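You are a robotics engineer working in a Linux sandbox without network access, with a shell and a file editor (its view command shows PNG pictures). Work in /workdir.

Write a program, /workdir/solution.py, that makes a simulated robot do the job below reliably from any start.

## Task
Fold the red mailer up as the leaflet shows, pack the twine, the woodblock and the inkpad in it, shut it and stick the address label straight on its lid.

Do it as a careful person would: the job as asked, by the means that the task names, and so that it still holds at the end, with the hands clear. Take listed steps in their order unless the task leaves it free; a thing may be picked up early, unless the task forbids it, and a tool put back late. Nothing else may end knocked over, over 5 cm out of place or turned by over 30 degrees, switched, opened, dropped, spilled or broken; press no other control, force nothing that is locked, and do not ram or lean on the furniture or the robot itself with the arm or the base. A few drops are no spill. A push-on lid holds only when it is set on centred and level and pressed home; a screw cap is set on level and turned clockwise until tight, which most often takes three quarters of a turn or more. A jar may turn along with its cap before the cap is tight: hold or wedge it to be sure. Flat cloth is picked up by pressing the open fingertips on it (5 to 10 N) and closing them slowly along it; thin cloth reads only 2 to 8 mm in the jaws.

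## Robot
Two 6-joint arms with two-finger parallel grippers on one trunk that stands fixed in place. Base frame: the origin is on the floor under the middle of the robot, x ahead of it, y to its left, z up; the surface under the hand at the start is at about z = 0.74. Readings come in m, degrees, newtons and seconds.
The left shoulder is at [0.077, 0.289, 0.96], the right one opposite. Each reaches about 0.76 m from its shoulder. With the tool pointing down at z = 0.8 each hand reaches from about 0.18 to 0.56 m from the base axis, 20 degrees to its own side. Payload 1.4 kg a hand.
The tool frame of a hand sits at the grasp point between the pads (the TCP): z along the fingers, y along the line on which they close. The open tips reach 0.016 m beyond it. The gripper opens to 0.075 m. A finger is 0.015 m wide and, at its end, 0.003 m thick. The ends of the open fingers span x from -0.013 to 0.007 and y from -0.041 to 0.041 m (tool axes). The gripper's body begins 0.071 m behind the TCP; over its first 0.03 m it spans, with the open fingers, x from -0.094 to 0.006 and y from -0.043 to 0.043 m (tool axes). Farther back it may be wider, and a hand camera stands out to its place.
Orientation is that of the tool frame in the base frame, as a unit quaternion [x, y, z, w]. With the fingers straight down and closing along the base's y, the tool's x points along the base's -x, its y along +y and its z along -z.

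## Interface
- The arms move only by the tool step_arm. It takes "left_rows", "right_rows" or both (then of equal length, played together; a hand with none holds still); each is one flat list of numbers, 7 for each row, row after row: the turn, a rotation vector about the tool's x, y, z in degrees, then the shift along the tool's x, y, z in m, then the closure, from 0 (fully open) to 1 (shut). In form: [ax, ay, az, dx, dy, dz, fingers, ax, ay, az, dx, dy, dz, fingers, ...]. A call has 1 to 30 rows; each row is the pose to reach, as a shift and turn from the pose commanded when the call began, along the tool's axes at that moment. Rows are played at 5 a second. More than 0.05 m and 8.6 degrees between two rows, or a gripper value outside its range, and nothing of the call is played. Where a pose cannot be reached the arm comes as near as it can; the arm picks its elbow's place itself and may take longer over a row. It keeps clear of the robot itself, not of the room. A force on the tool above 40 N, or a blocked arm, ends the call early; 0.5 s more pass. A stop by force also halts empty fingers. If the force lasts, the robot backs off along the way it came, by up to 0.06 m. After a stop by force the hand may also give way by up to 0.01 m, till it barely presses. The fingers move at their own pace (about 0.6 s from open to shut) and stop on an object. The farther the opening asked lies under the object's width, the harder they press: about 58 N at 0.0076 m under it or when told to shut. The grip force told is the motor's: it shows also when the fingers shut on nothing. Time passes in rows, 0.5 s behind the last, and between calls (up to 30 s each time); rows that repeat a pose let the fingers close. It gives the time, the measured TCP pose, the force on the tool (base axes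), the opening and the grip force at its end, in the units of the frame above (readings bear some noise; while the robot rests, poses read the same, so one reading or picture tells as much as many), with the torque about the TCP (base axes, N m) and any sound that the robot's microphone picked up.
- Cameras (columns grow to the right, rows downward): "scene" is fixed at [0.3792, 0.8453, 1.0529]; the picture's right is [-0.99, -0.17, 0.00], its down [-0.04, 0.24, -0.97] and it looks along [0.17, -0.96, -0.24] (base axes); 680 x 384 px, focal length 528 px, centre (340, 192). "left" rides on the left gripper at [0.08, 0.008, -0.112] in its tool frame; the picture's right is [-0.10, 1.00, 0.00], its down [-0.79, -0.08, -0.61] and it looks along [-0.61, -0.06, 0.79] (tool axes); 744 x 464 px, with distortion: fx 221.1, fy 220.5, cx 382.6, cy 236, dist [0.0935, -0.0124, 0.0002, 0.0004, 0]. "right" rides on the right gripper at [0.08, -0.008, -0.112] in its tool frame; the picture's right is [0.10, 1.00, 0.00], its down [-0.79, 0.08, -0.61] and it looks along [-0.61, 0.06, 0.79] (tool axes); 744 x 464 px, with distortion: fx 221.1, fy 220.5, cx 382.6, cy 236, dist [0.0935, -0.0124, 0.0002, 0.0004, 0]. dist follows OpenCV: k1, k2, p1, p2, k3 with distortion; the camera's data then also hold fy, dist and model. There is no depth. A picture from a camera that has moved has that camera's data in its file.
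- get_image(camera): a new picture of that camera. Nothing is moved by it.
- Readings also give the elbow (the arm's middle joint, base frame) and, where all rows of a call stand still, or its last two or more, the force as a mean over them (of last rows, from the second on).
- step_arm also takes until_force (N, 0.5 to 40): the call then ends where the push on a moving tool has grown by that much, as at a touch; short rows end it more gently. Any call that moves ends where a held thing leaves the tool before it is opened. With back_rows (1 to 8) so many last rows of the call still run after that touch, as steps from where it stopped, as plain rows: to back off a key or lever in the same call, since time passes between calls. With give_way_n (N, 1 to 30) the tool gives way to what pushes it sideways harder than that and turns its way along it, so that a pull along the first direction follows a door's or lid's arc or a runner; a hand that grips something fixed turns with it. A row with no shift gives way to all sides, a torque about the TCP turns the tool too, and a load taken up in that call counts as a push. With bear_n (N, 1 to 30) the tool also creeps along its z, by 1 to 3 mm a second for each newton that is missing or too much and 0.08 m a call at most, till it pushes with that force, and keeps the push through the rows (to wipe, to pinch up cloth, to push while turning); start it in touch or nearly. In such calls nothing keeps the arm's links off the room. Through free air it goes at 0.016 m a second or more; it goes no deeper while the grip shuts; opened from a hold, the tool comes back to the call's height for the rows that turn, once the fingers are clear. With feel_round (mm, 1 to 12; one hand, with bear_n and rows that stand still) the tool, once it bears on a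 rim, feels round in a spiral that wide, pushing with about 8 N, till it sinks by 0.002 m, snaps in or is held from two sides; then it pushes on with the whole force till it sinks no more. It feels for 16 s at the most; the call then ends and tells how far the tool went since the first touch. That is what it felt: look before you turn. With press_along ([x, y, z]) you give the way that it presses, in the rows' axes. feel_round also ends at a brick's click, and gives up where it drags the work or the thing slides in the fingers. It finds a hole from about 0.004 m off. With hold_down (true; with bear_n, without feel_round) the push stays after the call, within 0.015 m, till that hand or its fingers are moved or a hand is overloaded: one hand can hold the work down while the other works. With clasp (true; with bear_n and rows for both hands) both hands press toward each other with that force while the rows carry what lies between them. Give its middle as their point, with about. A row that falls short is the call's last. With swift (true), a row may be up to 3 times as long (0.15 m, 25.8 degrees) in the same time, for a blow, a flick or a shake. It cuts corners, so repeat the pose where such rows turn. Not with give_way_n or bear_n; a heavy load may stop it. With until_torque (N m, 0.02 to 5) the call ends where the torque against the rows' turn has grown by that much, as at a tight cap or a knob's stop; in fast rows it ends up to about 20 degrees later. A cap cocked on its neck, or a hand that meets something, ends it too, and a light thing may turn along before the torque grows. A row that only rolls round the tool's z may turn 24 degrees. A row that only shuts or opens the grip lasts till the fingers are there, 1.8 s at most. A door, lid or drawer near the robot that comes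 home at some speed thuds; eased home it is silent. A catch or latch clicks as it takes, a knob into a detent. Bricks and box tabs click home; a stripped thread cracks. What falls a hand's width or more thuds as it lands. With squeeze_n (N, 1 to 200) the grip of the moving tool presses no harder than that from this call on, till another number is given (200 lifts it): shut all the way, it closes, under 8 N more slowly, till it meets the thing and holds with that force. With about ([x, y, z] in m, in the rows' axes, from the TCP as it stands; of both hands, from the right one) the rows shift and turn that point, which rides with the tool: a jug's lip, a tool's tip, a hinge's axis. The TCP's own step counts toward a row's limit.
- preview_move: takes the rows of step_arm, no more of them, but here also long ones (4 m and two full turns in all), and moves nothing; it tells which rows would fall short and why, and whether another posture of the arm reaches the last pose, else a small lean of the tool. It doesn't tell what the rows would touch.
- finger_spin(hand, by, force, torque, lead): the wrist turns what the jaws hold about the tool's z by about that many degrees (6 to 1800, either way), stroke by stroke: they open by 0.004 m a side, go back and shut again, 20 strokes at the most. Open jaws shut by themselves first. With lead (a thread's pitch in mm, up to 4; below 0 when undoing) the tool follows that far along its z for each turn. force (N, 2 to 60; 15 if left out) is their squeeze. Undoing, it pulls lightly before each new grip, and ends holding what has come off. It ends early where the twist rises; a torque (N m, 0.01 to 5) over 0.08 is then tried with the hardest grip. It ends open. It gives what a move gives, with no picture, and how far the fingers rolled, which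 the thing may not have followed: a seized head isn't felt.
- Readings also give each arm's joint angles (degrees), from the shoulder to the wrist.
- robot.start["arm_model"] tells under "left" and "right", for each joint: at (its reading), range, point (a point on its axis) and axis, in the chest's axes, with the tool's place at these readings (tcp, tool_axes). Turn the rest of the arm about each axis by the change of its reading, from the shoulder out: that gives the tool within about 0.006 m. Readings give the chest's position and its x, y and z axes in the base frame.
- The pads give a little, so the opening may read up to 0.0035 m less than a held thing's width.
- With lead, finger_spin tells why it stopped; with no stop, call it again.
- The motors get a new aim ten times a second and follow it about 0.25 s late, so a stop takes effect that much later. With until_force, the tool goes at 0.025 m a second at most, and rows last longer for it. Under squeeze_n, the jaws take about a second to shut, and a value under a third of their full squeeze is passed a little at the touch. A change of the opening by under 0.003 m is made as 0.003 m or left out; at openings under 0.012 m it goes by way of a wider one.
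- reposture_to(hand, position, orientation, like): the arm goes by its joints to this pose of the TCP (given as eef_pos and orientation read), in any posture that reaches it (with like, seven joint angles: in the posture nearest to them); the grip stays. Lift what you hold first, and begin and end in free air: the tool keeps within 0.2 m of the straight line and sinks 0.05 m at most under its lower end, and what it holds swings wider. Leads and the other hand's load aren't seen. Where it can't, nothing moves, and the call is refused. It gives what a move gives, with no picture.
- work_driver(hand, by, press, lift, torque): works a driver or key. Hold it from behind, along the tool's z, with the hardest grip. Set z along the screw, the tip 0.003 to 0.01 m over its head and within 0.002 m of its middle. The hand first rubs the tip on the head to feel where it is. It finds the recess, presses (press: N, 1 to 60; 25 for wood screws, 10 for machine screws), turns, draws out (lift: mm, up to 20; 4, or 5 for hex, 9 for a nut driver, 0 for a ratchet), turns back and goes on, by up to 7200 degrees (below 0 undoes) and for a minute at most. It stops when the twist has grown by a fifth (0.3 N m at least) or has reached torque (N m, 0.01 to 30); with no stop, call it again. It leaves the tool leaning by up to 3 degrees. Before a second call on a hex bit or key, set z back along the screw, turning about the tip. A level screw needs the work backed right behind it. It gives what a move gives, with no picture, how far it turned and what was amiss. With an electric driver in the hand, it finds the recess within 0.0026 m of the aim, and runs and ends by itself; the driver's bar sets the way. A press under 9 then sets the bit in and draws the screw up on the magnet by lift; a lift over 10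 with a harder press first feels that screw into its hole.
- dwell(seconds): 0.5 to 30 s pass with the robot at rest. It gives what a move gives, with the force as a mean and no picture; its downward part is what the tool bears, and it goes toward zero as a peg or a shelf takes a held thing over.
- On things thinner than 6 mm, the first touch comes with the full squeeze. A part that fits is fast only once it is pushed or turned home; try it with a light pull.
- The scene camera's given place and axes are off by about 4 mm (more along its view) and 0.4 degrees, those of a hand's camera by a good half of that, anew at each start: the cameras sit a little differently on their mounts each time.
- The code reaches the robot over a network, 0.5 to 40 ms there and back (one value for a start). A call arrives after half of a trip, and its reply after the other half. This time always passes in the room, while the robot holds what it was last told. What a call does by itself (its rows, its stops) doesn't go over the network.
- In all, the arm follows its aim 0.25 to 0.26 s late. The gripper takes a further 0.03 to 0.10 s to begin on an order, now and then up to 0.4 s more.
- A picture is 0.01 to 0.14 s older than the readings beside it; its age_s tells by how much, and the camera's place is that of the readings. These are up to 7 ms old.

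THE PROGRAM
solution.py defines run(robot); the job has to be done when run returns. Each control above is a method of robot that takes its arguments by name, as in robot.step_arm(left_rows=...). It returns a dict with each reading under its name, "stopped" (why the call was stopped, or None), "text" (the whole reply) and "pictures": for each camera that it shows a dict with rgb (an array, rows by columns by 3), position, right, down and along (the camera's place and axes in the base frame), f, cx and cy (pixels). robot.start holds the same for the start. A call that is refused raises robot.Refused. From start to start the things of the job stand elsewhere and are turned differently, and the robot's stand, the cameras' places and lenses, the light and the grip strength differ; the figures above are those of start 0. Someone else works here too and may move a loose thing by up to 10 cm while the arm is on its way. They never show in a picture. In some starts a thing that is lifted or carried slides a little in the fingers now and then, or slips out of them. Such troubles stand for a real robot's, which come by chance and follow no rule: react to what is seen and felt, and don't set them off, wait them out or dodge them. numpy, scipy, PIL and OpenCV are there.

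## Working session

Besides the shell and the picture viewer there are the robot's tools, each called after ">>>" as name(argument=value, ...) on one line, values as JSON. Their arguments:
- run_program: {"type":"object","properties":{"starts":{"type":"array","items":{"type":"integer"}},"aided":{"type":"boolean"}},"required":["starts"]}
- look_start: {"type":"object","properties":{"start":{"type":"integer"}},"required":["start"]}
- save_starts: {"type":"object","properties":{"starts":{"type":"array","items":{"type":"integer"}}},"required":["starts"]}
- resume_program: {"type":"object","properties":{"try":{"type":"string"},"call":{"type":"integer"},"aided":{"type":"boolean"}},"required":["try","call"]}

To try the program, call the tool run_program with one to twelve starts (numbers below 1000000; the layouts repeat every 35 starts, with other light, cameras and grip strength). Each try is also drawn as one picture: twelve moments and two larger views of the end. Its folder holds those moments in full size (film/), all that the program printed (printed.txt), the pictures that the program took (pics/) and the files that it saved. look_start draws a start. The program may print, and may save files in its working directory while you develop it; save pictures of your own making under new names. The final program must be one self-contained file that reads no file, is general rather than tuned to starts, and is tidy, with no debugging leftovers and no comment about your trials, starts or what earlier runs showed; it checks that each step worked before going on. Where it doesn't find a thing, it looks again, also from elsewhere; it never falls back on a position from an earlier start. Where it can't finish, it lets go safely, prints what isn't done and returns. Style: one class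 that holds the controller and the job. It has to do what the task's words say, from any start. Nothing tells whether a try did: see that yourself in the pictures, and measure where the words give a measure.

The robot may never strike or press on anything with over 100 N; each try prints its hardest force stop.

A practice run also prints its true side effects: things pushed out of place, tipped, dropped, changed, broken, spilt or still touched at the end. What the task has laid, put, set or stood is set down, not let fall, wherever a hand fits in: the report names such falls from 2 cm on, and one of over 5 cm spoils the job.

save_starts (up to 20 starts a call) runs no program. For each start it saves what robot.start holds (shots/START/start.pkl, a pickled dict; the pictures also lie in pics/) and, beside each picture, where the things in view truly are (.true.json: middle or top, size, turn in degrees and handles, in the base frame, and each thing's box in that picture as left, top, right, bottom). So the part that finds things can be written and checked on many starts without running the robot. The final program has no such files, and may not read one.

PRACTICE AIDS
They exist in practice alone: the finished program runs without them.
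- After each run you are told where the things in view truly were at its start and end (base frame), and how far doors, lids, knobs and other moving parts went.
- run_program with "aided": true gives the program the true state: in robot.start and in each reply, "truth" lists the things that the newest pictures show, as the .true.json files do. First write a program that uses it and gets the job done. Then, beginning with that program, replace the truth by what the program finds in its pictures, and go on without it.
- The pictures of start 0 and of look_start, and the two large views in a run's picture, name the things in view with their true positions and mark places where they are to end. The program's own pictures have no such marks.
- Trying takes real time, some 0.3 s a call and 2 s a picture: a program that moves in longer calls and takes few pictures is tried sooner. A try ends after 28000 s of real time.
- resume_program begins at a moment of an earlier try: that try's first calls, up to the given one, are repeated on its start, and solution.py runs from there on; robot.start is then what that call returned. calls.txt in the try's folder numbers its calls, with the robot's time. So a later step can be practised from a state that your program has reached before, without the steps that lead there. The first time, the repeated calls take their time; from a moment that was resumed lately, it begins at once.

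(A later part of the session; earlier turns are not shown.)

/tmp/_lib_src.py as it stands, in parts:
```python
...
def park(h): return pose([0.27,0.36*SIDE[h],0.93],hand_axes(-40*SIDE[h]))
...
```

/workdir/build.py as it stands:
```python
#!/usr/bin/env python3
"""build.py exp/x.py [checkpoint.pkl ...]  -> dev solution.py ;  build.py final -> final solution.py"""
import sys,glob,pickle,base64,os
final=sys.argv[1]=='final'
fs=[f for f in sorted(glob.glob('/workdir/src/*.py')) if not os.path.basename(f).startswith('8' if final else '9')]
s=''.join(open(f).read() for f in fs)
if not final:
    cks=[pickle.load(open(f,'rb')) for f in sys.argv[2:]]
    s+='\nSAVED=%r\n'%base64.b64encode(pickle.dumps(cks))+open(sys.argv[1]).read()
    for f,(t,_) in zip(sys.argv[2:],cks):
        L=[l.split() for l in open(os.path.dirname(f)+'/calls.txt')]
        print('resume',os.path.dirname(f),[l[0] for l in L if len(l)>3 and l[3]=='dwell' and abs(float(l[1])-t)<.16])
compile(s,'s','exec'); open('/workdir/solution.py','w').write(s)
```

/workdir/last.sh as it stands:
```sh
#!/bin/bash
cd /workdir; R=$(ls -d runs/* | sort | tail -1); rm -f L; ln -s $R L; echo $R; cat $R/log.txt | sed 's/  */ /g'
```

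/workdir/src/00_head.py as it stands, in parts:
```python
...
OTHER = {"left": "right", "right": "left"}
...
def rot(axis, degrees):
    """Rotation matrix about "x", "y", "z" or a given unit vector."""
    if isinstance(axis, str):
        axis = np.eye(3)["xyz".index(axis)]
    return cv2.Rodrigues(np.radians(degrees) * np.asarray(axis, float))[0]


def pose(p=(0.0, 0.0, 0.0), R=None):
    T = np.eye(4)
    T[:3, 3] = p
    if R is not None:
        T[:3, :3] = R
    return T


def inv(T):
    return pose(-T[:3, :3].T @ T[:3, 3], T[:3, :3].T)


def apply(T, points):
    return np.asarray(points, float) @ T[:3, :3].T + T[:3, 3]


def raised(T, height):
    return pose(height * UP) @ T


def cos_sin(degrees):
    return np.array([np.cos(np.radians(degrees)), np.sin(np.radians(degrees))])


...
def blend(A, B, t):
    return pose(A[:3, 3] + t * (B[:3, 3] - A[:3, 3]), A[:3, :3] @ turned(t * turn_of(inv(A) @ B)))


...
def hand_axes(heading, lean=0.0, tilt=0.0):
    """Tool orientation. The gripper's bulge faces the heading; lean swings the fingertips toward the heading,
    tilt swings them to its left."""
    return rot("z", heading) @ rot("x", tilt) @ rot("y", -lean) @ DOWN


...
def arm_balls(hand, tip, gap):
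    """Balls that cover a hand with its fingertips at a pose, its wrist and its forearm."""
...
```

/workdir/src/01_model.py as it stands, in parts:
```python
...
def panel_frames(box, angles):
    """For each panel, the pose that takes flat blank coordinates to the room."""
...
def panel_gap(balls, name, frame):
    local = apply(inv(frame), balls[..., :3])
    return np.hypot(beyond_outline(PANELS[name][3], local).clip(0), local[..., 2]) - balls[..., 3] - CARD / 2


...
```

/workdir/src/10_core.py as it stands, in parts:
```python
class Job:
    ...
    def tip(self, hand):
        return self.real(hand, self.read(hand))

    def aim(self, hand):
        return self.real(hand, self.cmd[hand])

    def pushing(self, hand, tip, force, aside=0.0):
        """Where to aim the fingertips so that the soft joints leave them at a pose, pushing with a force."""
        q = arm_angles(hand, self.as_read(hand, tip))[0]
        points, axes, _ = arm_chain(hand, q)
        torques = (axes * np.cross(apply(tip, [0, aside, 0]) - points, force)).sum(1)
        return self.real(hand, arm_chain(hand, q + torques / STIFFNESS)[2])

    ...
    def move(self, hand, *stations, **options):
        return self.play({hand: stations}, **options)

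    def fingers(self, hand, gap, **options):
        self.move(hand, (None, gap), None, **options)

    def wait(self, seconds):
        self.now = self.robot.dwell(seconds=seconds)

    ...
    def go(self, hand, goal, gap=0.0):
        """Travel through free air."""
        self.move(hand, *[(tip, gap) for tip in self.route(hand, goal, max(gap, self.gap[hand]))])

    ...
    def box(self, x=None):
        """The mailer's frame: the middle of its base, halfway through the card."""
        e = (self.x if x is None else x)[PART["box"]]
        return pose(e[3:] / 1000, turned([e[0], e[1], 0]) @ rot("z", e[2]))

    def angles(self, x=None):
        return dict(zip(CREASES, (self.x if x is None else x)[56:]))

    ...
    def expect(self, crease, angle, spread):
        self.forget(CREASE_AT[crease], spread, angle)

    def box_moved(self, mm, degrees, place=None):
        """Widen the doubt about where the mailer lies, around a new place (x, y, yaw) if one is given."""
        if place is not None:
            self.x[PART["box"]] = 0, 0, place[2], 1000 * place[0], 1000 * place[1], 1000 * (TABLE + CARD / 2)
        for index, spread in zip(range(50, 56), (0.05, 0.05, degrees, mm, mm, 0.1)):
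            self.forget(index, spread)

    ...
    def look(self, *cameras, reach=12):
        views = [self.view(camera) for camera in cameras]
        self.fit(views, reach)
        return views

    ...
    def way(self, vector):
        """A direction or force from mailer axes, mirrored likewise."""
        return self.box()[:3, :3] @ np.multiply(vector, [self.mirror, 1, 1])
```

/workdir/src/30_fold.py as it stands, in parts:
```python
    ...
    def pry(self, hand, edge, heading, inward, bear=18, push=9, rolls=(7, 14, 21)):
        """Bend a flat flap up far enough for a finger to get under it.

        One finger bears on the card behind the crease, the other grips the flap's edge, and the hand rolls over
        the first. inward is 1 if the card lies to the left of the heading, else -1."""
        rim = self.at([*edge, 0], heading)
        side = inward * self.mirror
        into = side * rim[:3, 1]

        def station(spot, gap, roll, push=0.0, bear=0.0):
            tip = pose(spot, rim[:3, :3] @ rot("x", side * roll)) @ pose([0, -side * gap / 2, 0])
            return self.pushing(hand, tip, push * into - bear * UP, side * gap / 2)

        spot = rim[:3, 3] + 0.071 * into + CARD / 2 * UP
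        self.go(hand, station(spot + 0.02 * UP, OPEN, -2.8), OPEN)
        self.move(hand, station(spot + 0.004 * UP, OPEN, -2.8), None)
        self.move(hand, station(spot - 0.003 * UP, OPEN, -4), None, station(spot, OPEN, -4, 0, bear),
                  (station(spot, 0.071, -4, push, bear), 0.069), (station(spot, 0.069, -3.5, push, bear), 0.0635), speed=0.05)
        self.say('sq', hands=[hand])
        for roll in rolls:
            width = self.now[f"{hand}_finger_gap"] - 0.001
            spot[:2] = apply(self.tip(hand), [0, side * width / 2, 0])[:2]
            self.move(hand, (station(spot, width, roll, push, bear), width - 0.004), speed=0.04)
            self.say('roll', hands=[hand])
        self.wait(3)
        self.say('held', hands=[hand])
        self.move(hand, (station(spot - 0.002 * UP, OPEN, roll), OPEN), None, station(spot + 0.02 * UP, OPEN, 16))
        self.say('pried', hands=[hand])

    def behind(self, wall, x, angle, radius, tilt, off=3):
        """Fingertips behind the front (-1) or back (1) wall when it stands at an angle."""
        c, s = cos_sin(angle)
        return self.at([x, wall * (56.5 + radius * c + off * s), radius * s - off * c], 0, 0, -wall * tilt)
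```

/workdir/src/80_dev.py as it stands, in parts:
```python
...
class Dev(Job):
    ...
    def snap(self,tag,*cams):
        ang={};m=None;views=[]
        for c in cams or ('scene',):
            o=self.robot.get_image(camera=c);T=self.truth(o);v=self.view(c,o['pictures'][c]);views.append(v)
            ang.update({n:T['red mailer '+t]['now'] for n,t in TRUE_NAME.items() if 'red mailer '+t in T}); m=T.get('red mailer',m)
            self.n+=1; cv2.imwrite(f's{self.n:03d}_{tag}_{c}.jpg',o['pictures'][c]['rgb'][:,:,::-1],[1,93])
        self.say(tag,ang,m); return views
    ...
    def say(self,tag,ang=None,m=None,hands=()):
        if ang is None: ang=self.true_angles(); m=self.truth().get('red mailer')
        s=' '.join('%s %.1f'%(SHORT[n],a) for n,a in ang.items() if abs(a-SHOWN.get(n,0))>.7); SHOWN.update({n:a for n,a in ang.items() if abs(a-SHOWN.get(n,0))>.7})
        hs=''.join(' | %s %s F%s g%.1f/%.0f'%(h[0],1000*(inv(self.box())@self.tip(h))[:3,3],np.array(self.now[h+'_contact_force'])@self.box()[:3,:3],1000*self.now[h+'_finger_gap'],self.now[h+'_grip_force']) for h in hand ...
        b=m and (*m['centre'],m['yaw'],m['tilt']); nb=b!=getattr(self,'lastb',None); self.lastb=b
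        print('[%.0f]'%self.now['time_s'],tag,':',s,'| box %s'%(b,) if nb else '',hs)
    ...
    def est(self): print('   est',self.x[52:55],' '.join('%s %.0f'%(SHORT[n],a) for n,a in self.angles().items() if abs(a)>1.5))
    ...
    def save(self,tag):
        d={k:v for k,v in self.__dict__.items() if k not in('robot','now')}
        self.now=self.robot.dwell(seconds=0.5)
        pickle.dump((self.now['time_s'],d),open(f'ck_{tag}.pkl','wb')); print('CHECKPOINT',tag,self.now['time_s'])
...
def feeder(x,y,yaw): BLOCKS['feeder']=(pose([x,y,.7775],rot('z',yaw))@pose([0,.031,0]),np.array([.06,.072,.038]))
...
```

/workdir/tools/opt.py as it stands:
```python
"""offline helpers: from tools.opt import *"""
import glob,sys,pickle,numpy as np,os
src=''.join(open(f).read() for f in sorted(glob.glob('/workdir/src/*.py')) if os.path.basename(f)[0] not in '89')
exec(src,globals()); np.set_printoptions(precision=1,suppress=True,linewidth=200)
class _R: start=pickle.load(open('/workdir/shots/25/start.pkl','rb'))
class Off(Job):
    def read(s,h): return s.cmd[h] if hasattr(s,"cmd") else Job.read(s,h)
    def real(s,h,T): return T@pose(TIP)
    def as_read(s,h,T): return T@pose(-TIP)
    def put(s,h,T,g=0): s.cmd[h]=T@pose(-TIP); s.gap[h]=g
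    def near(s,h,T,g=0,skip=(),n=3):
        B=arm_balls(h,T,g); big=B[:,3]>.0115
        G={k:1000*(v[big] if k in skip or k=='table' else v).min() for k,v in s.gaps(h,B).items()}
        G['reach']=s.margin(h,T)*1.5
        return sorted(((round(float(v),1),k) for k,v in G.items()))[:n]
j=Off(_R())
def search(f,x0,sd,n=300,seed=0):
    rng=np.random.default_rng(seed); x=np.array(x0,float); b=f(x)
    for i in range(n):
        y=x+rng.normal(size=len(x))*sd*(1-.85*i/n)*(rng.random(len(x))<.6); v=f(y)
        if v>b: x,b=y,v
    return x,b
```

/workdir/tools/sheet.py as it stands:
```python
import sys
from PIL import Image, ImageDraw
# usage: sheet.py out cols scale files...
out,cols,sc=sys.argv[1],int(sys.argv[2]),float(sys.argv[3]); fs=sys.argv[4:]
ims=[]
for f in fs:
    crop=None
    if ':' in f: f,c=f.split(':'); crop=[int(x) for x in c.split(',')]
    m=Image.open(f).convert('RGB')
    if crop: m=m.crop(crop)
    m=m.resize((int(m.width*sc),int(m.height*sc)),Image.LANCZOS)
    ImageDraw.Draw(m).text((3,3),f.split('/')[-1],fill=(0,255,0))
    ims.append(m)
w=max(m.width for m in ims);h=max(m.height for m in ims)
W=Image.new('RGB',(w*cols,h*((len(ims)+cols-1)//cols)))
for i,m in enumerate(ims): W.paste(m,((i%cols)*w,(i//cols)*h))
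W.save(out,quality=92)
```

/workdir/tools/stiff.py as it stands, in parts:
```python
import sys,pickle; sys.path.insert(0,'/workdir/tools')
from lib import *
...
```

```bash
cd /workdir && cat >> src/30_fold.py <<'E'

    def fold_ear(self, hand, wall):
        """Sweep an ear in, well past square so that it springs back to square."""
        name = f"{'right' if self.mirror > 0 else 'left'} {wall} ear"
        y = 1 if wall == "back" else -1
        axes = np.array([[115, 42, 33], [95, 40, 24]] if wall == "back" else [[135, 25, 15], [135, 25, 15]])

        def station(angle, radius):
            frame = inv(self.box()) @ panel_frames(self.box(), {**self.angles(), name: angle})[name]
            edge = np.array([self.mirror * (85 + radius), y * (126 - 0.565 * radius), -11]) / 1000
            orientation = axes[0] + np.clip((angle - 30) / 125, 0, 1) * (axes[1] - axes[0])
            return self.at(1000 * apply(frame, edge) * [self.mirror, 1, 1], *orientation) @ pose([0, 0, 0.02])

        self.go(hand, station(-12, 42) @ pose([0, 0, -0.035]))
        self.move(hand, *[station(*s) for s in ((-12, 42), (20, 42), (50, 38), (85, 32), (120, 30), (152, 30))], speed=0.1)
        self.wait(2)
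        self.say('ear', hands=[hand])
        self.move(hand, station(120, 30), station(85, 32), station(70, 35), station(70, 35) @ pose([0, 0, -0.04]), speed=0.12)
        self.say('free')
        self.expect(name, 88, 8)
E
cat > exp/e13.py <<'E'
TAIL=1
feeder(.517,-.427,-65)
def experiment(j):
    at=j.at; j.mirror=1; L,F='left','right'
    j.expect('front',10,2)
    low=pose([0,.008,0])
    j.move(F,(at([-22,-126,3.5],0,0,45)@low,.016),None); j.move(F,at([-22,-104,3.5],0,0,45)@low,speed=.05); j.say('under',hands=[F])
    j.move(F,*[j.behind(-1,-22,a,45,45,o)@low for a,o in((25,5),(45,0),(75,0))],j.behind(-1,-22,45,55,45)@low,j.behind(-1,-22,25,72,45)@low,speed=.1); j.say('up',hands=[F])
    j.move(F,(at([-22,-122,12],0,0,42),0),None,at([-22,-100,12],0,0,42),*[j.behind(-1,-22,a,r,t,o) for a,r,t,o in ((45,44,42,6),(70,45,42,3),(95,47,36,3),(115,48,32,3),(135,48,32,3))],speed=.08); j.say('a135',hands=[F])
    j.move(F,j.pushing(F,j.behind(-1,-22,145,48,32),j.way([0,11,-15])),speed=.05); j.wait(4); j.say('held',hands=[F])
    j.move(F,j.behind(-1,-22,110,50,32),j.behind(-1,-22,65,55,32),speed=.1); j.say('free')
    j.move(L,raised(j.tip(L),.02))
    j.expect('front',82,4); j.box_moved(4,2); j.look(L,F); j.est()
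    j.go(F,park(F))
    a=j.angles()['front']; c,s=cos_sin(a)
    G=at([-50,-56.5-25*c,25*s],0,30,90-a)
    j.go(L,G@pose([0,0,-.055]),.03); j.move(L,G,speed=.1); j.fingers(L,0); j.say('grip',hands=[L])
    G=at([-50,-56.5,25],0,30,0); rel=inv(j.box())@G
    B0=j.box(); j.box_moved(6,4,(.40,0,-90)); B1=j.box()
    j.move(L,*[blend(B0,B1,t)@rel for t in np.linspace(0,1,9)],None,speed=.1); j.say('turned',hands=[L])
    j.expect('front',88,4)
    j.go(F,at([150,-20,110],135,25,15))
    j.look(L,F,'scene',reach=20); j.est(); j.snap('B','scene',L,F)
    j.save('B')
    j.fold_ear(F,'front'); j.fold_ear(F,'back'); j.look(L,F); j.est(); j.snap('ears','scene',L,F)
    j.save('ears')
E
python3 build.py exp/e13.py runs/028_start18/ck_back.pkl && python3 tools/dry.py | grep -v est
```

```text
resume runs/028_start18 ['96']
   CLOSE[149] l {'left wing': -1} ['experiment:742']
REACH left [array([ 55.,  53.,  75.,  42., 107.,  52.]), array([ 55.,  54.,  70.,  46., 108.,  52.]), array([ 55.,  56.,  65.,  49., 109.,  53.]), array([ 55.,  57.,  61.,  52., 110.,  54.]), array([ 56.,  59.,  56.,  55., 110.,  54.]), array([ 57.,  61.,  52.,  58., 111.,  55.]), array([ 58.,  63.,  48.,  60., 112.,  56.]), array([ 59.,  65.,  44.,  63., 113.,  56.]), array([ 60.,  67.,  39.,  66., 114.,  57.]), array([ 61.,  68.,  35.,  68., 114.,  58.]), array([ 62.,  70.,  31.,  71., 115.,  58.]), array([ 63.,  72.,  27.,  73., 116.,  59.]), array([ 64.,  74.,  23.,  76., 117.,  59.]), array([ 65.,  75.,  20.,  78., 117.,  60.]), array([ 66.,  78.,  14.,  82., 118.,  61.])] self.move(hand, *[(tip, gap) for tip in self.route(hand, goal, max(gap
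   CLOSE[153] l {'trunk': -6, 'arm': -3} ['go:466']
   CLOSE[154] l {'trunk': 2, 'front': -4} ['experiment:747']
   CLOSE[155] l {'front': -4} ['fingers:418']
   CLOSE[156] l {'front': -6} ['experiment:750']
   CLOSE[170] r {'right wing': -8} ['fold_ear:643']
   CLOSE[173] r {'right wing': -4} ['fold_ear:646']
dry ok 174.09999999999997
```

```bash
cd /workdir && sed -i 's/G=at(\[-50,-56.5-25\*c,25\*s\],0,30,90-a)/G=at([-50,-56.5-35*c,25*s],0,27,-3)/; s/G=at(\[-50,-56.5,25\],0,30,0)/G=at([-50,-56.5,25],0,27,0)/; s/\[0,0,-.055\]/[0,0,-.048]/' exp/e13.py; python3 build.py exp/e13.py runs/028_start18/ck_back.pkl && python3 tools/dry.py | grep -v est | cut -c1-200
```

```text
resume runs/028_start18 ['96']
   CLOSE[149] l {'left wing': -1} ['experiment:742']
   CLOSE[155] l {'front': -5} ['fingers:418']
   CLOSE[156] l {'front': -5, 'right front ear': 0} ['experiment:750']
   CLOSE[171] r {'right wing': -8} ['fold_ear:643']
   CLOSE[173] r {'right wing': -4} ['fold_ear:646']
dry ok 174.89999999999998
```

>>> resume_program(try="runs/028_start18", call=96, aided=true)

```text
start 18: the program ran to its end; ended at 189 s after 37 calls; force stops 0; side effects: kit box front is still touched; picture: runs/029_start18/film.png
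truly, at the start (base frame, m): red mailer middle [0.412, -0.105, 0.741], turned -5.0 degrees; twine middle [0.256, 0.166, 0.749], turned -22.0 degrees; red mailer inside top [0.412, -0.101, 0.743], turned -5.0 degrees; woodblock middle [0.309, 0.249, 0.749], turned 77.0 degrees; inkpad middle [0.532, 0.226, 0.749], turned -88.0 degrees; address label middle [0.517, -0.427, 0.815], turned -65.0 degrees; red mailer left lid wing middle [0.328, 0.073, 0.741], turned to 0.0 degrees (shut 90.0, open 0.0); red mailer left front ear middle [0.296, -0.18, 0.741], turned to -0.0 degrees (shut 90.0, open 0.0); red mailer front wall middle [0.405, -0.19, 0.741], turned to 0.0 degrees (shut 90.0, open 0.0); red mailer lid middle [0.425, 0.064, 0.741], turned to -0.0 degrees (shut 90.0, open 0.0); red mailer left back ear middle [0.309, -0.012, 0.741], turned to 0.0 degrees (shut 90.0, open 0.0); red mailer left outer wall middle [0.295, -0.095, 0.741], turned to -0.0 degrees (shut 90.0, open 0.0); red mailer tuck flap middle [0.432, 0.144, 0.741], turned to -0.0 degrees (shut 90.0, open 0.0); red mailer left wall top middle [0.262, -0.093, 0.741], turned to 0.0 degrees (shut 90.0, open 0.0); red mailer left inner wall middle [0.231, -0.09, 0.741], turned to 0.0 degrees (shut 90.0, open 0.0); red mailer back wall middle [0.419, -0.019, 0.741], turned to -0.0 degrees (shut 90.0, open 0.0)
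truly, at the end (base frame, m): red mailer middle [0.399, 0.007, 0.745], turned -88.0 degrees; twine middle [0.256, 0.166, 0.749], turned -22.0 degrees; red mailer inside top [0.403, 0.007, 0.747], turned -88.0 degrees; woodblock middle [0.306, 0.251, 0.749], turned 71.0 degrees; address label middle [0.517, -0.427, 0.815], turned -65.0 degrees; red mailer left front ear middle [0.337, 0.116, 0.769], turned to -6.6 degrees (shut 90.0, open 0.0); red mailer right back ear middle [0.458, -0.099, 0.778], turned to 15.2 degrees (shut 90.0, open 0.0); red mailer front wall middle [0.343, 0.006, 0.774], turned to 90.3 degrees (shut 90.0, open 0.0); red mailer right wall top middle [0.404, -0.143, 0.751], turned to 0.0 degrees (shut 90.0, open 0.0); red mailer right outer wall middle [0.403, -0.11, 0.75], turned to 0.1 degrees (shut 90.0, open 0.0); red mailer right lid wing middle [0.478, -0.084, 0.861], turned to 1.3 degrees (shut 90.0, open 0.0); red mailer right front ear middle [0.371, -0.082, 0.777], turned to 79.8 degrees (shut 90.0, open 0.0); red mailer right inner wall middle [0.405, -0.174, 0.753], turned to -0.0 degrees (shut 90.0, open 0.0); red mailer left outer wall middle [0.395, 0.124, 0.742], turned to 2.3 degrees (shut 90.0, open 0.0); red mailer left wall top middle [0.394, 0.157, 0.742], turned to 0.0 degrees (shut 90.0, open 0.0); red mailer left back ear middle [0.459, 0.12, 0.768], turned to -3.6 degrees (shut 90.0, open 0.0)
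truly, parts that move: red mailer left lid wing turns from 90 (shut) to 0 (open) degrees: 0 at the start, 0 to 0.1 on the way, 0.1 at the end; red mailer left front ear turns from 90 (shut) to 0 (open) degrees: -0 at the start, -20.4 to -0 on the way, -6.6 at the end; red mailer front wall turns from 90 (shut) to 0 (open) degrees: 0 at the start, 0 to 143.8 on the way, 90.3 at the end; red mailer lid turns from 90 (shut) to 0 (open) degrees: -0 at the start, -0 to 12.1 on the way, 1.9 at the end; red mailer left back ear turns from 90 (shut) to 0 (open) degrees: 0 at the start, -16.4 to 0.1 on the way, -3.6 at the end; red mailer left outer wall turns from 90 (shut) to 0 (open) degrees: -0 at the start, -0 to 2.3 on the way, 2.3 at the end; red mailer tuck flap turns from 90 (shut) to 0 (open) degrees: -0 at the start, -20.6 to 26.9 on the way, -2 at the end; red mailer left wall top turns from 90 (shut) to 0 (open) degrees: 0 at the start, 0 to 0 on the way, 0 at the end
```

```bash
cd /workdir && ./last.sh;  python3 tools/sheet.py view/a.jpg 3 0.66 L/s0*.jpg
```

```text
runs/029_start18
[141] under : front 10.6 back 79.7 lid 1.9 Lbe -3.6 | box (0.407, -0.104, 0.741, -2.0, 0) | r [-21.3 -99.8 7.6] F[ 1.1 -0.4 -1.6] g16.0/0
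[143] up : front 19.9 | box (0.407, -0.104, 0.741, -1.0, 0) | r [ -21.8 -118.9 32. ] F[-2. 0.3 1. ] g16.0/0
[147] a135 : front 127.2 | r [-21.5 -32.5 32.9] F[-0.1 -4.4 1.7] g0.0/39
[152] held : front 143.8 Lfe -20.4 Rfe -20.4 | r [-22.2 -23. 23.8] F[ 0.3 -8.5 8.3] g0.0/39
[154] free : front 82.2 Lfe -6.6 Rfe -6.6 
 est [ -1.5 407.3 -102. ] front 74 back 80
[162] grip : front 92.4 back 78.3 | box (0.407, -0.112, 0.742, -1.0, 0) | l [-48.9 -65.3 23.7] F[ 1.3 -2.3 0.5] g2.3/57
[166] turned : front 88.3 back 75.6 | box (0.403, 0.001, 0.743, -89.0, 1) | l [-49.6 -54.6 25.9] F[ 0.5 1.2 -0.5] g2.3/57
 est [-89.6 404.6 2.7] front 85 back 79 lid 3
[169] B : | box (0.402, 0.001, 0.743, -89.0, 1) 
CHECKPOINT B 170.3
[177] ear : front 89.3 back 74.6 Rfe 144.3 Rbe -3.6 Router 1.2 | box (0.405, 0.007, 0.743, -88.0, 1) | r [ 59.5 -33.3 35.5] F[2.6 0.9 1.4] g0.0/40
[179] free : Rfe 79.9 | box (0.404, 0.005, 0.743, -88.0, 1) 
[186] ear : front 92.4 Rbe 32.2 Router 0.1 Rwing 1.8 | box (0.399, 0.027, 0.742, -81.0, 0) | r [79.3 64.5 36.5] F[12.8 1. 0.9] g0.0/40
[188] free : front 90.3 Louter 2.2 Rbe 15.2 | box (0.399, 0.007, 0.745, -88.0, 2) 
 est [-89.7 404.6 2.5] front 85 back 79 lid 2 Rfe 88 Rbe 88
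[188] ears : 
CHECKPOINT ears 189.1
real 114
```

View /workdir/view/a.jpg

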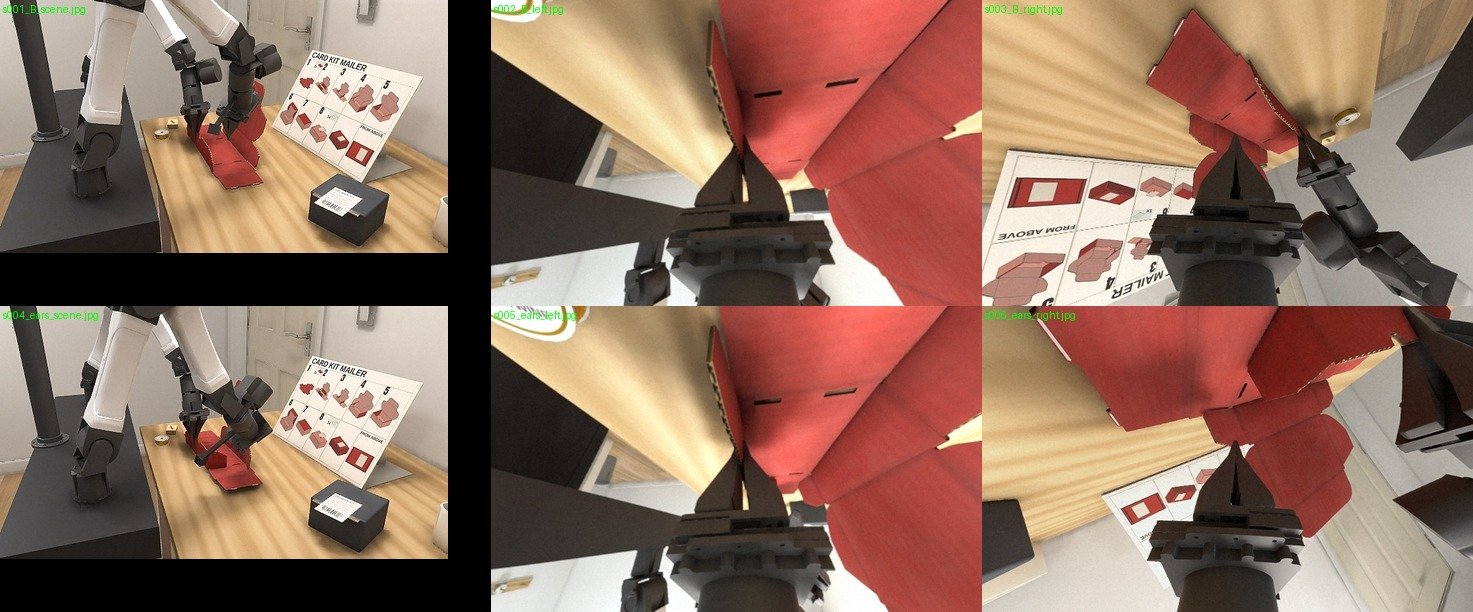

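```bash
cd /workdir && cat > /tmp/ear.py <<'E'
import sys; sys.path.insert(0,'/workdir/tools')
from opt import *
j.expect('back',82,1); j.expect('front',90,1); j.expect('right front ear',85,1)
def st(name,a,o,r=32):
    j.expect(name,max(a,0),1)
    s=1 if 'back' in name else -1
    F=panel_frames(j.box(),{**j.angles(),name:a})[name]
    p=apply(F,np.array([85+r,s*(126-r*.565),-11])/1000)
    return pose(p,j.box()[:3,:3]@hand_axes(*o))@pose([0,0,.02])
name='right back ear'
def ev(x):
    out=[]
    for pl in ((.38,.05,-90),(.45,0,-90)):
        j.box_moved(1,1,pl); j.put('left',j.at([-50,-56.5,25],0,30,0),.003)
        for a,r in((-12,44),(20,44),(50,42),(85,38),(120,35),(155,35)):
            t=np.clip((a-20)/135,0,1)
            n=j.near('right',st(name,a,x[:3]+t*(x[3:]-x[:3]),r),0,(name,'back'),6)
            out.append(min((v+(14 if k==name else 8 if 'ear' in k else 0),k) for v,k in n))
    return out
for x0 in ([115,42,33,130,30,30],[90,10,50,150,20,25],[150,50,0,170,30,0],[200,45,-30,190,25,-20]):
    x,b=search(lambda x:min(v for v,_ in ev(x))-.02*np.abs(x[3:]-x[:3]).sum(),x0,14,260)
    print(x,b,ev(x)[:6],min(ev(x)))
E
time python3 /tmp/ear.py
```

```text
[95.  49.2 36.9 94.5 49.4  6.5] 11.278071616515566 [(13.8, 'right wing'), (18.8, 'right back ear'), (22.7, 'right wing'), (22.7, 'lid'), (20.6, 'right wing'), (11.9, 'lid')] (11.9, 'lid')
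[76.5 38.2 52.6 77.3 45.5 14.5] 10.278691910571004 [(12.4, 'right back ear'), (15.7, 'right back ear'), (22.3, 'right back ear'), (22.4, 'lid'), (19.9, 'lid'), (11.2, 'lid')] (11.2, 'lid')
[115.3  55.9  33.8 105.4  54.5  14.7] 10.592113588188692 [(13.1, 'right inner'), (19.0, 'right wing'), (23.1, 'right wing'), (23.0, 'right wing'), (20.3, 'lid'), (11.2, 'lid')] (11.2, 'lid')
[195.7  53.8 -46.3 199.6  53.7 -50.3] 13.839344864040307 [(14.0, 'right wing'), (17.0, 'right back ear'), (23.9, 'right back ear'), (21.5, 'right front ear'), (22.2, 'right front ear'), (14.0, 'lid')] (14.0, 'lid')
real	0m24.179s
user	0m23.021s
sys	0m0.174s
```

```bash
cd /workdir && python3 - <<'E'
s=open('src/30_fold.py').read()
s=s.replace("[[115, 42, 33], [95, 40, 24]]","[[95, 48, 37], [95, 48, 7]]").replace("(angle - 30) / 125","(angle - 20) / 135")
s=s.replace("((-12, 42), (20, 42), (50, 38), (85, 32), (120, 30), (152, 30))","((-14, 44), (20, 44), (50, 42), (85, 38), (120, 35), (145, 35), (163, 35))").replace("station(-12, 42)","station(-14, 44)")
s=s.replace("station(120, 30), station(85, 32), station(70, 35), station(70, 35)","station(120, 35), station(85, 38), station(70, 40), station(70, 40)").replace("self.wait(2)","self.wait(3)")
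s+='''
    def roll_side(self, hand):
        """Raise a side wall, roll it over the ears and squeeze its tabs into their slots."""
        holder, side = OTHER[hand], "right" if self.mirror > 0 else "left"

        def station(x, z, gap, tilt, y=0.0, lean=30.0):
            """The tip of the finger that is nearer the middle of the box is at x, z."""
            return self.at([x, y, z], 90, lean, tilt) @ pose([0, -self.mirror * gap / 2000, 0]), gap / 1000

        def behind(centre, radius, angle):
            return np.add(centre, radius * cos_sin(angle) + 3 * cos_sin(angle - 90))

        self.go(hand, *station(228, 14, 0, 45, -25, 10))
        level, edge = self.aim(holder), self.at([-88, 0, 0])[:3, 3]
        self.move(holder, pose(edge, rot(self.way([0, 1, 0]), -8 * self.mirror)) @ pose(-edge) @ level, None)
        self.say('tipped')
        self.move(hand, station(222, 8, 0, 45, -25, 10), station(198, 8, 0, 45, -25, 10),
                  station(*behind((88, 0), 108, 18), 0, 45, -25, 10), speed=0.1)
        self.move(holder, level, None)
        self.say('under', hands=[hand])
        self.move(hand, *[station(*behind((88, 0), 106, angle), gap, tilt, y, lean) for angle, gap, tilt, y, lean in
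                          ((35, 0, 45, -25, 15), (55, 10, 45, -20, 25), (75, 30, 40, -10, 30), (90, 45, 35, 0, 30))], speed=0.1)
        self.say('up', hands=[hand])
        for angle, gap, tilt in ((112, 50, 30), (135, 54, 25), (158, 56, 20), (180, 56, 14)):
            self.move(hand, station(*behind((88, 58), 49, angle), gap, tilt), speed=0.08)
            self.say('r%d' % angle, hands=[hand])
        self.snap('over', 'scene', hand, holder)
        for angle, tilt in ((195, 7), (210, 1), (228, -1), (246, -1)):
            x, z = behind((81.5, 58), 43, angle)
            self.move(hand, station(x, z, 90 - x, tilt), speed=0.05)
            self.say('r%d' % angle, hands=[hand])
        self.move(hand, station(80, 18, 10, 0), speed=0.04)
        self.say('shut', hands=[hand])
        self.fingers(hand, 0.004)
        self.say('squeezed', hands=[hand])
        self.snap('sq', 'scene', hand, holder)
        self.move(hand, (None, 0.035), None, station(67, 80, 35, 0, -10))
        self.say('free')
        for part in ("outer", "top", "inner", "front ear", "back ear"):
            self.expect(f"{side} {part}", 90, 1)
'''
open('src/30_fold.py','w').write(s)
E
cat > exp/e14.py <<'E'
TAIL=1
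feeder(.517,-.427,-65)
def experiment(j):
    at=j.at; j.mirror=1; L,F='left','right'
    j.fold_ear(F,'front'); j.fold_ear(F,'back')
    j.save('ears')
    j.roll_side(F); j.snap('side','scene',L,F)
    j.save('side1')
E
python3 build.py exp/e14.py runs/029_start18/ck_B.pkl && python3 tools/dry.py | grep -v est | cut -c1-200
```

```text
resume runs/029_start18 ['119']
   CLOSE[187] l {'front': -1, 'left front ear': 0} ['roll_side:663']
   CLOSE[190] l {'front': -4} ['roll_side:667']
   CLOSE[199] r {'right front ear': -1} ['roll_side:680']
   CLOSE[200] r {'right front ear': -3} ['fingers:418']
dry ok 202.5
```

>>> resume_program(try="runs/029_start18", call=119, aided=true)

```text
start 18: the program ran to its end; ended at 216 s after 35 calls; force stops 1, the hardest at 42 N; side effects: kit box front is still touched; kit box right inner is still touched; picture: runs/030_start18/film.png
truly, at the start (base frame, m): red mailer middle [0.412, -0.105, 0.741], turned -5.0 degrees; twine middle [0.256, 0.166, 0.749], turned -22.0 degrees; red mailer inside top [0.412, -0.101, 0.743], turned -5.0 degrees; woodblock middle [0.309, 0.249, 0.749], turned 77.0 degrees; inkpad middle [0.532, 0.226, 0.749], turned -88.0 degrees; address label middle [0.517, -0.427, 0.815], turned -65.0 degrees; red mailer left lid wing middle [0.328, 0.073, 0.741], turned to 0.0 degrees (shut 90.0, open 0.0); red mailer left front ear middle [0.296, -0.18, 0.741], turned to -0.0 degrees (shut 90.0, open 0.0); red mailer front wall middle [0.405, -0.19, 0.741], turned to 0.0 degrees (shut 90.0, open 0.0); red mailer lid middle [0.425, 0.064, 0.741], turned to -0.0 degrees (shut 90.0, open 0.0); red mailer left back ear middle [0.309, -0.012, 0.741], turned to 0.0 degrees (shut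 90.0, open 0.0); red mailer left outer wall middle [0.295, -0.095, 0.741], turned to -0.0 degrees (shut 90.0, open 0.0); red mailer tuck flap middle [0.432, 0.144, 0.741], turned to -0.0 degrees (shut 90.0, open 0.0); red mailer left wall top middle [0.262, -0.093, 0.741], turned to 0.0 degrees (shut 90.0, open 0.0); red mailer left inner wall middle [0.231, -0.09, 0.741], turned to 0.0 degrees (shut 90.0, open 0.0); red mailer back wall middle [0.419, -0.019, 0.741], turned to -0.0 degrees (shut 90.0, open 0.0)
truly, at the end (base frame, m): red mailer middle [0.406, 0.006, 0.743], turned -89.0 degrees; twine middle [0.256, 0.166, 0.749], turned -22.0 degrees; red mailer inside top [0.41, 0.006, 0.744], turned -89.0 degrees; woodblock middle [0.309, 0.249, 0.749], turned 77.0 degrees; inkpad middle [0.532, 0.226, 0.749], turned -88.0 degrees; address label middle [0.517, -0.427, 0.815], turned -65.0 degrees; red mailer right inner wall middle [0.408, -0.082, 0.808], turned to 71.4 degrees (shut 90.0, open 0.0); red mailer right wall top middle [0.409, -0.109, 0.796], turned to 30.6 degrees (shut 90.0, open 0.0); red mailer left front ear middle [0.343, 0.114, 0.771], turned to -6.6 degrees (shut 90.0, open 0.0); red mailer front wall middle [0.349, 0.004, 0.771], turned to 88.8 degrees (shut 90.0, open 0.0); red mailer right front ear middle [0.376, -0.081, 0.77], turned to 88.1 degrees (shut 90.0, open 0.0); red mailer right outer wall middle [0.408, -0.096, 0.767], turned to 62.6 degrees (shut 90.0, open 0.0); red mailer right back ear middle [0.455, -0.083, 0.777], turned to 78.9 degrees (shut 90.0, open 0.0); red mailer left outer wall middle [0.403, 0.123, 0.744], turned to 0.7 degrees (shut 90.0, open 0.0); red mailer left wall top middle [0.402, 0.156, 0.745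], turned to 1.2 degrees (shut 90.0, open 0.0); red mailer right lid wing middle [0.514, -0.091, 0.844], turned to 0.3 degrees (shut 90.0, open 0.0)
truly, parts that move: red mailer left lid wing turns from 90 (shut) to 0 (open) degrees: 0 at the start, 0 to 0.1 on the way, 0.1 at the end; red mailer left front ear turns from 90 (shut) to 0 (open) degrees: -0 at the start, -20.4 to -0 on the way, -6.6 at the end; red mailer front wall turns from 90 (shut) to 0 (open) degrees: 0 at the start, 0 to 143.8 on the way, 88.8 at the end; red mailer lid turns from 90 (shut) to 0 (open) degrees: -0 at the start, -0 to 1.9 on the way, 1.5 at the end; red mailer left back ear turns from 90 (shut) to 0 (open) degrees: 0 at the start, -3.6 to 0 on the way, -2.4 at the end; red mailer left outer wall turns from 90 (shut) to 0 (open) degrees: -0 at the start, -0 to 4.6 on the way, 0.7 at the end; red mailer tuck flap turns from 90 (shut) to 0 (open) degrees: -0 at the start, -0 to -0 on the way, -0 at the end; red mailer left wall top turns from 90 (shut) to 0 (open) degrees: 0 at the start, 0 to 1.6 on the way, 1.2 at the end
```

```bash
cd /workdir && ./last.sh;  python3 tools/sheet.py view/a.jpg 3 0.66 L/s0*.jpg
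```

```text
runs/030_start18
[178] ear : front 89.7 back 73.8 Lfe -6.6 Lbe -3.6 Rfe 154.9 Rbe -3.6 Router 1.0 | box (0.402, 0.007, 0.743, -88.0, 1) | r [ 47.9 -34.5 32.4] F[-0.2 2.6 0. ] g0.0/40
[180] free : Rfe 88.1 | box (0.401, 0.005, 0.743, -89.0, 1) 
[189] ear : front 90.7 back 53.1 lid 1.5 Rbe 139.8 | box (0.399, 0.009, 0.743, -87.0, 1) | r [58.1 59.7 37.1] F[ 2.4 -1.6 0.2] g0.0/39
[191] free : front 89.7 Rbe 78.9 | box (0.4, 0.006, 0.743, -88.0, 1) 
CHECKPOINT ears 192.1
[197] tipped : back 60.6 Lbe -2.4 Louter 4.6 Ltop 1.6 Linner 1.1 | box (0.4, 0.005, 0.755, -89.0, 7) 
[200] under : front 87.7 Louter 1.0 Router 14.1 Rtop 7.7 Rinner 6.8 | box (0.4, -0.001, 0.744, -89.0, 2) | r [193.1 -25.8 28.4] F[-0.6 -1.4 0.1] g0.0/40
[202] up : Rfe 89.0 Rbe 87.2 Router 85.7 Rtop 6.0 Rinner 5.2 | box (0.401, 0.001, 0.744, -89.0, 2) | r [111.1 -1.2 92.4] F[ 2.1 -1.5 -0.8] g44.5/0
[203] r112 : Rfe 90.1 Rbe 91.2 Router 90.5 Rtop 12.6 Rinner 10.7 | box (0.401, 0.002, 0.744, -89.0, 2) | r [96.9 1.1 91.9] F[ 2.5 -2.1 0.9] g50.3/0
[205] r135 : Rbe 93.7 Rtop 32.9 Rinner 13.7 | r [83.2 1.1 84.1] F[ 3.1 -1.5 1.3] g54.2/0
[206] r158 : back 61.4 Rbe 99.3 Rtop 59.6 | r [72.4 1. 69. ] F[ 2.9 -0. 0.1] g54.2/0
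[206] r180 : Rbe 98.3 Rtop 51.2 Rinner 45.8 | box (0.402, 0.002, 0.744, -89.0, 2) | r [66.6 2.5 55.8] F[ 4. -2.6 3.8] g54.2/0
[206] over : 
[208] r195 : Rfe 93.5 Rbe 96.3 Rtop 38.1 Rinner 69.6 | box (0.402, 0.003, 0.743, -89.0, 2) | r [63.6 4.4 50.9] F[ 2.2 -1.6 4.7] g50.3/0
[208] r210 : back 62.3 Rfe 89.7 Rbe 93.1 Rtop 33.9 Rinner 87.1 | r [64.6 5.3 43.1] F[ 4. -3.2 5.4] g47.6/0
[209] r228 : front 88.8 Rbe 91.5 Rtop 27.1 Rinner 101.1 | box (0.405, 0.006, 0.743, -89.0, 1) | r [67.1 7.9 38.6] F[ 2.7 -4.1 18.6] g41.0/10
[211] r246 : Rtop 20.9 Rinner 109.0 | box (0.406, 0.007, 0.743, -88.0, 1) | r [69.8 8.9 33.5] F[ 5.5 -8.8 28.1] g35.5/50
 !![212] stopped in row 2 (right hand): the force on the tool passed its limit at 42 N (the readings are from after the stop); the commanded pose is now the measured one
[212] shut : Rbe 90.3 Rtop 19.6 Rinner 111.8 | box (0.407, 0.008, 0.743, -88.0, 1) | r [69.5 12.3 39.8] F[ 4.8 -6.5 15.2] g32.0/50
[213] squeezed : | box (0.408, 0.008, 0.743, -88.0, 1) | r [69.7 12.4 39.7] F[ 4.8 -7. 14.8] g32.0/50
[213] sq : 
[215] free : Rfe 88.2 Rbe 79.3 Router 63.2 Rtop 30.5 Rinner 71.5 | box (0.406, 0.006, 0.743, -89.0, 1) 
[215] side : 
CHECKPOINT side1 216.4
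real 69
```

View /workdir/view/a.jpg

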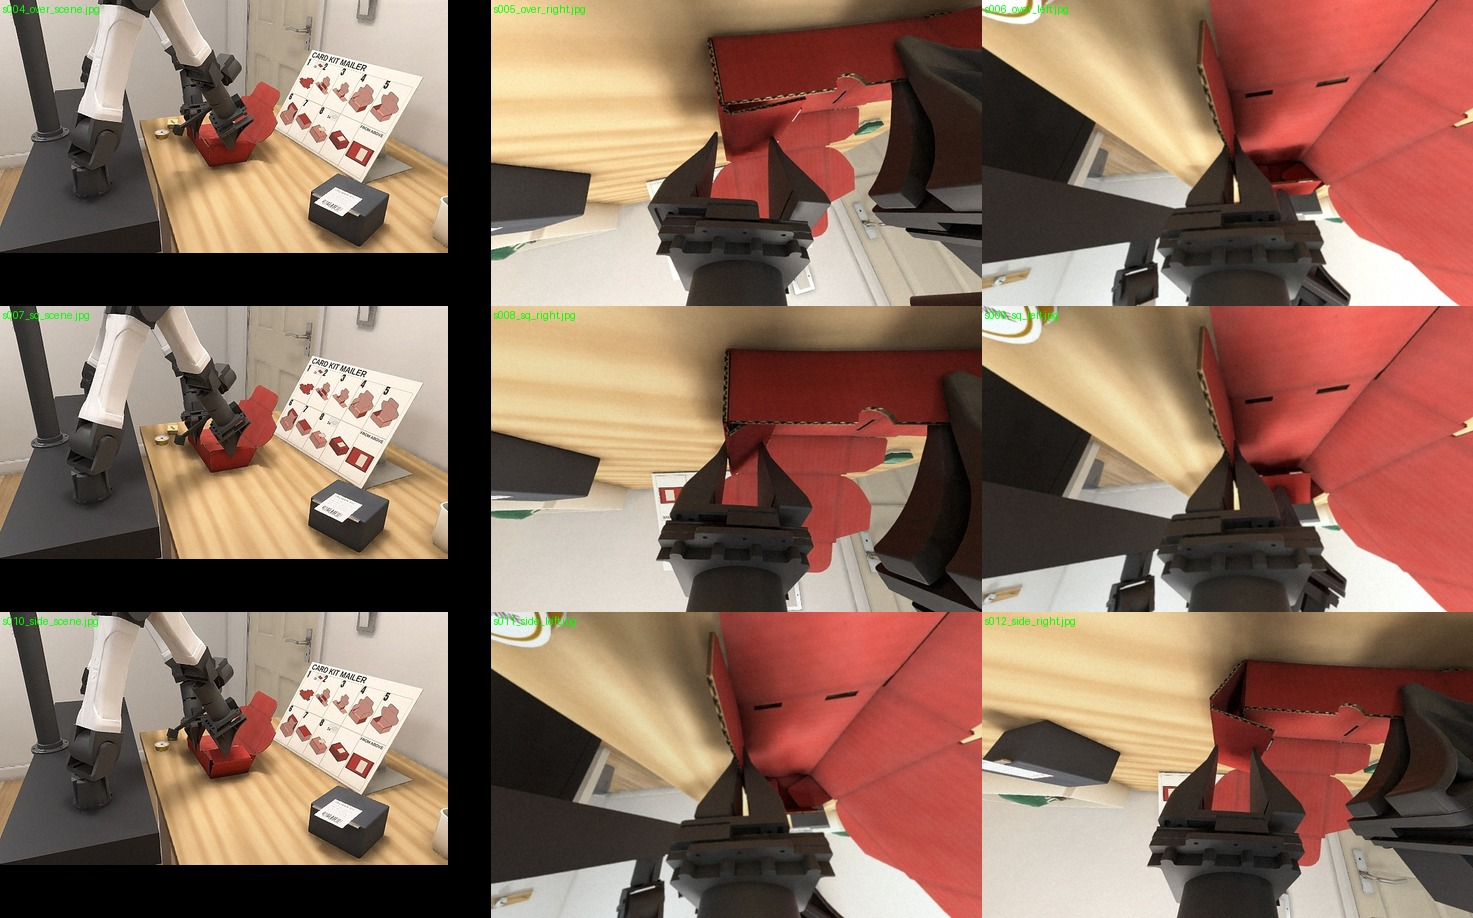

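```bash
cd /workdir && python3 - <<'E'
s=open('src/30_fold.py').read()
a=s.index("        axes = np.array([[95"); b=s.index("        self.expect(name, 88, 8)")
s=s[:a]+'''        strokes = {
            "front": [(-20, 42, 26, 135, 25, 15), (20, 42, 26, 135, 25, 15), (55, 40, 24, 135, 25, 15),
                      (90, 40, 20, 150, 28, 10), (120, 40, 15, 165, 32, 5), (145, 40, 12, 180, 35, 0),
                      (162, 40, 12, 180, 35, -3)],
            "back": [(-20, 36, 24, 95, 48, 37), (20, 36, 24, 95, 48, 37), (55, 32, 22, 95, 47, 31),
                     (90, 34, 16, 95, 45, 25), (120, 38, 11, 95, 43, 18), (145, 40, 10, 95, 42, 12),
                     (162, 40, 10, 95, 42, 9)],
        }[wall]

        def station(angle, radius, height, *orientation):
            frame = inv(self.box()) @ panel_frames(self.box(), {**self.angles(), name: angle})[name]
            point = np.array([self.mirror * (85 + radius), y * (56.5 + height), -7]) / 1000
            return self.at(1000 * apply(frame, point) * [self.mirror, 1, 1], *orientation)

        stations = [station(*stroke) for stroke in strokes]
        self.go(hand, stations[0] @ pose([0, 0, -0.04]))
        for st in stations:
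            self.move(hand, st, speed=0.1)
            self.say('ear', hands=[hand])
        self.wait(3)
        self.move(hand, *stations[-2:1:-1], stations[2] @ pose([0, 0, -0.05]), speed=0.12)
        self.say('free')
'''+s[b:]
s=s.replace("        self.snap('over', 'scene', hand, holder)\n","").replace("        self.snap('sq', 'scene', hand, holder)\n","")
open('src/30_fold.py','w').write(s)
E
cat > /tmp/ear.py <<'E'
import sys; sys.path.insert(0,'/workdir/tools')
from opt import *
j.expect('back',80,1); j.expect('front',90,1); j.expect('right back ear',-6,1); j.expect('right front ear',-10,1)
j.box_moved(1,1,(.4,0,-90)); j.put('left',j.at([-50,-56.5,25],0,30,0),.003)
def show(h,*sts,**k):
    for T in sts[:1]:
        a=j.angles()[name]; B=arm_balls(h,T,0)
        touch=[x for x in range(-40,180) if panel_gap(B,name,panel_frames(j.box(),{**j.angles(),name:x})[name]).min()<-.002]
        if touch: j.expect(name,max(a,touch[-1]),1)
        print((inv(j.box())@T)[:3,3]*1000,touch[:1],touch[-1:],j.near(h,T,0,(name,)))
j.go=j.move=show; j.say=j.wait=lambda *a,**k:0
for w in('front','back'):
    name=f'right {w} ear'; j.fold_ear('right',w)
E
python3 /tmp/ear.py
```

```text
[140.6 -82.8  61. ] [] [] [(45.5, 'trunk'), (46.5, 'front'), (51.6, 'right front ear')]
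[122.1 -77.5  26. ] [-40] [-10] [(11.9, 'right front ear'), (27.2, 'front'), (28.1, 'right outer')]
[126.8 -48.6  26. ] [-5] [20] [(13.7, 'right front ear'), (23.2, 'right outer'), (25.9, 'right top')]
[113.6 -27.6  24. ] [24] [52] [(11.8, 'right front ear'), (21.2, 'right outer'), (24.3, 'right wing')]
[ 91.8 -16.3  20. ] [52] [87] [(7.1, 'right front ear'), (17.4, 'right outer'), (19.0, 'base')]
[ 70.8 -18.2  15. ] [60] [120] [(1.4, 'right front ear'), (12.5, 'base'), (15.3, 'front')]
[ 55.9 -27.7  12. ] [79] [153] [(-2.2, 'right front ear'), (6.7, 'front'), (9.6, 'base')]
[ 48.7 -37.4  12. ] [-40] [179] [(-4.2, 'right front ear'), (-3.9, 'front'), (9.5, 'base')]
[ 55.9 -27.7  12. ] [79] [153] [(6.7, 'front'), (7.6, 'right front ear'), (9.6, 'base')]
[135.1  51.1  41.7] [17] [24] [(22.2, 'right back ear'), (35.1, 'right outer'), (35.4, 'right top')]
[116.4  79.3  20.3] [-31] [27] [(-2.6, 'right back ear'), (19.2, 'right outer'), (21.7, 'table')]
[121.2  55.   24.6] [7] [38] [(0.1, 'right back ear'), (18.0, 'right outer'), (24.0, 'right top')]
[109.   38.3  25.5] [32] [63] [(2.6, 'right back ear'), (19.6, 'right outer'), (28.3, 'right front ear')]
[91.8 25.6 21.7] [55] [89] [(7.2, 'right front ear'), (7.4, 'right back ear'), (16.5, 'right outer')]
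[71.8 22.4 17.2] [78] [116] [(-4.8, 'right front ear'), (11.1, 'right back ear'), (12.8, 'base')]
[55.9 29.9 14.8] [93] [139] [(3.5, 'right front ear'), (9.5, 'right back ear'), (11.1, 'base')]
[48.7 39.4 13.2] [101] [154] [(8.4, 'right back ear'), (9.6, 'base'), (11.6, 'right front ear')]
[55.9 29.9 14.8] [93] [139] [(3.5, 'right front ear'), (11.1, 'base'), (19.3, 'right back ear')]
```

```bash
cd /workdir && python3 - <<'E'
s=open('src/30_fold.py').read()
a=s.index("        strokes = {"); b=s.index("        stations = [station")
s=s[:a]+'''        strokes = {
            "front": [(angle, radius, 47, 20, 135, 25, 15) for angle, radius in
                      ((-24, 42), (20, 42), (55, 40), (90, 36), (120, 35), (145, 35), (163, 35))],
            "back": [(-20, 44, 44, 20, 95, 48, 37), (20, 44, 44, 20, 95, 48, 37), (55, 44, 42, 20, 95, 47, 31),
                     (90, 46, 30, 16, 95, 45, 25), (120, 44, 16, 10, 95, 43, 18), (145, 44, 13, 8, 95, 42, 12),
                     (166, 42, 13, 8, 95, 42, 9)],
        }[wall]

        def station(angle, radius, height, depth, *orientation):
            frame = inv(self.box()) @ panel_frames(self.box(), {**self.angles(), name: angle})[name]
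            point = np.array([self.mirror * (85 + radius), y * (56.5 + height), -11]) / 1000
            return self.at(1000 * apply(frame, point) * [self.mirror, 1, 1], *orientation) @ pose([0, 0, depth / 1000])

'''+s[b:]
open('src/30_fold.py','w').write(s)
E
sed -i "s/for w in('front','back')/for w in('back','front')/" /tmp/ear.py; python3 /tmp/ear.py | head -9
sed -i "s/j.fold_ear(F,'front'); j.fold_ear(F,'back')/j.expect('back',76,2); j.fold_ear(F,'back'); j.fold_ear(F,'front')/" exp/e14.py;python3 build.py exp/e14.py runs/029_start18/ck_B.pkl && python3 tools/dry.py | grep -v est | cut -c1-200
```

```text
[131.9  75.1  49.6] [] [] [(19.4, 'right front ear'), (21.3, 'right wing'), (30.6, 'right back ear')]
[113.3 103.3  28.2] [-40] [-21] [(-6.2, 'right front ear'), (0.1, 'right back ear'), (10.7, 'right wing')]
[120.8  73.5  33.5] [-17] [17] [(3.2, 'right front ear'), (3.9, 'right back ear'), (20.6, 'right wing')]
[110.9  48.3  34.9] [22] [55] [(7.8, 'right back ear'), (24.1, 'right front ear'), (24.7, 'back')]
[90.1 27.1 27.3] [56] [92] [(9.5, 'right back ear'), (22.1, 'right outer'), (23.1, 'base')]
[69.4 22.8 16.4] [77] [119] [(11.0, 'right back ear'), (12.0, 'base'), (15.9, 'right outer')]
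[53.2 30.1 13. ] [95] [141] [(8.5, 'right back ear'), (9.2, 'base'), (20.7, 'right wing')]
[45.1 43.4 10.6] [106] [161] [(7.0, 'base'), (7.7, 'right back ear'), (8.0, 'lid')]
[53.2 30.1 13. ] [95] [141] [(9.2, 'base'), (20.7, 'right wing'), (21.3, 'lid')]
resume runs/029_start18 ['119']
   CLOSE[173] r {'right front ear': -10} ['fold_ear:650']
   CLOSE[174] r {'right front ear': -7} ['fold_ear:650']
   CLOSE[195] l {'front': -1, 'left front ear': 0} ['roll_side:670']
   CLOSE[197] l {'front': -4} ['roll_side:674']
   CLOSE[207] r {'right front ear': -1} ['roll_side:686']
   CLOSE[208] r {'right front ear': -3} ['fingers:418']
dry ok 209.90000000000003
```

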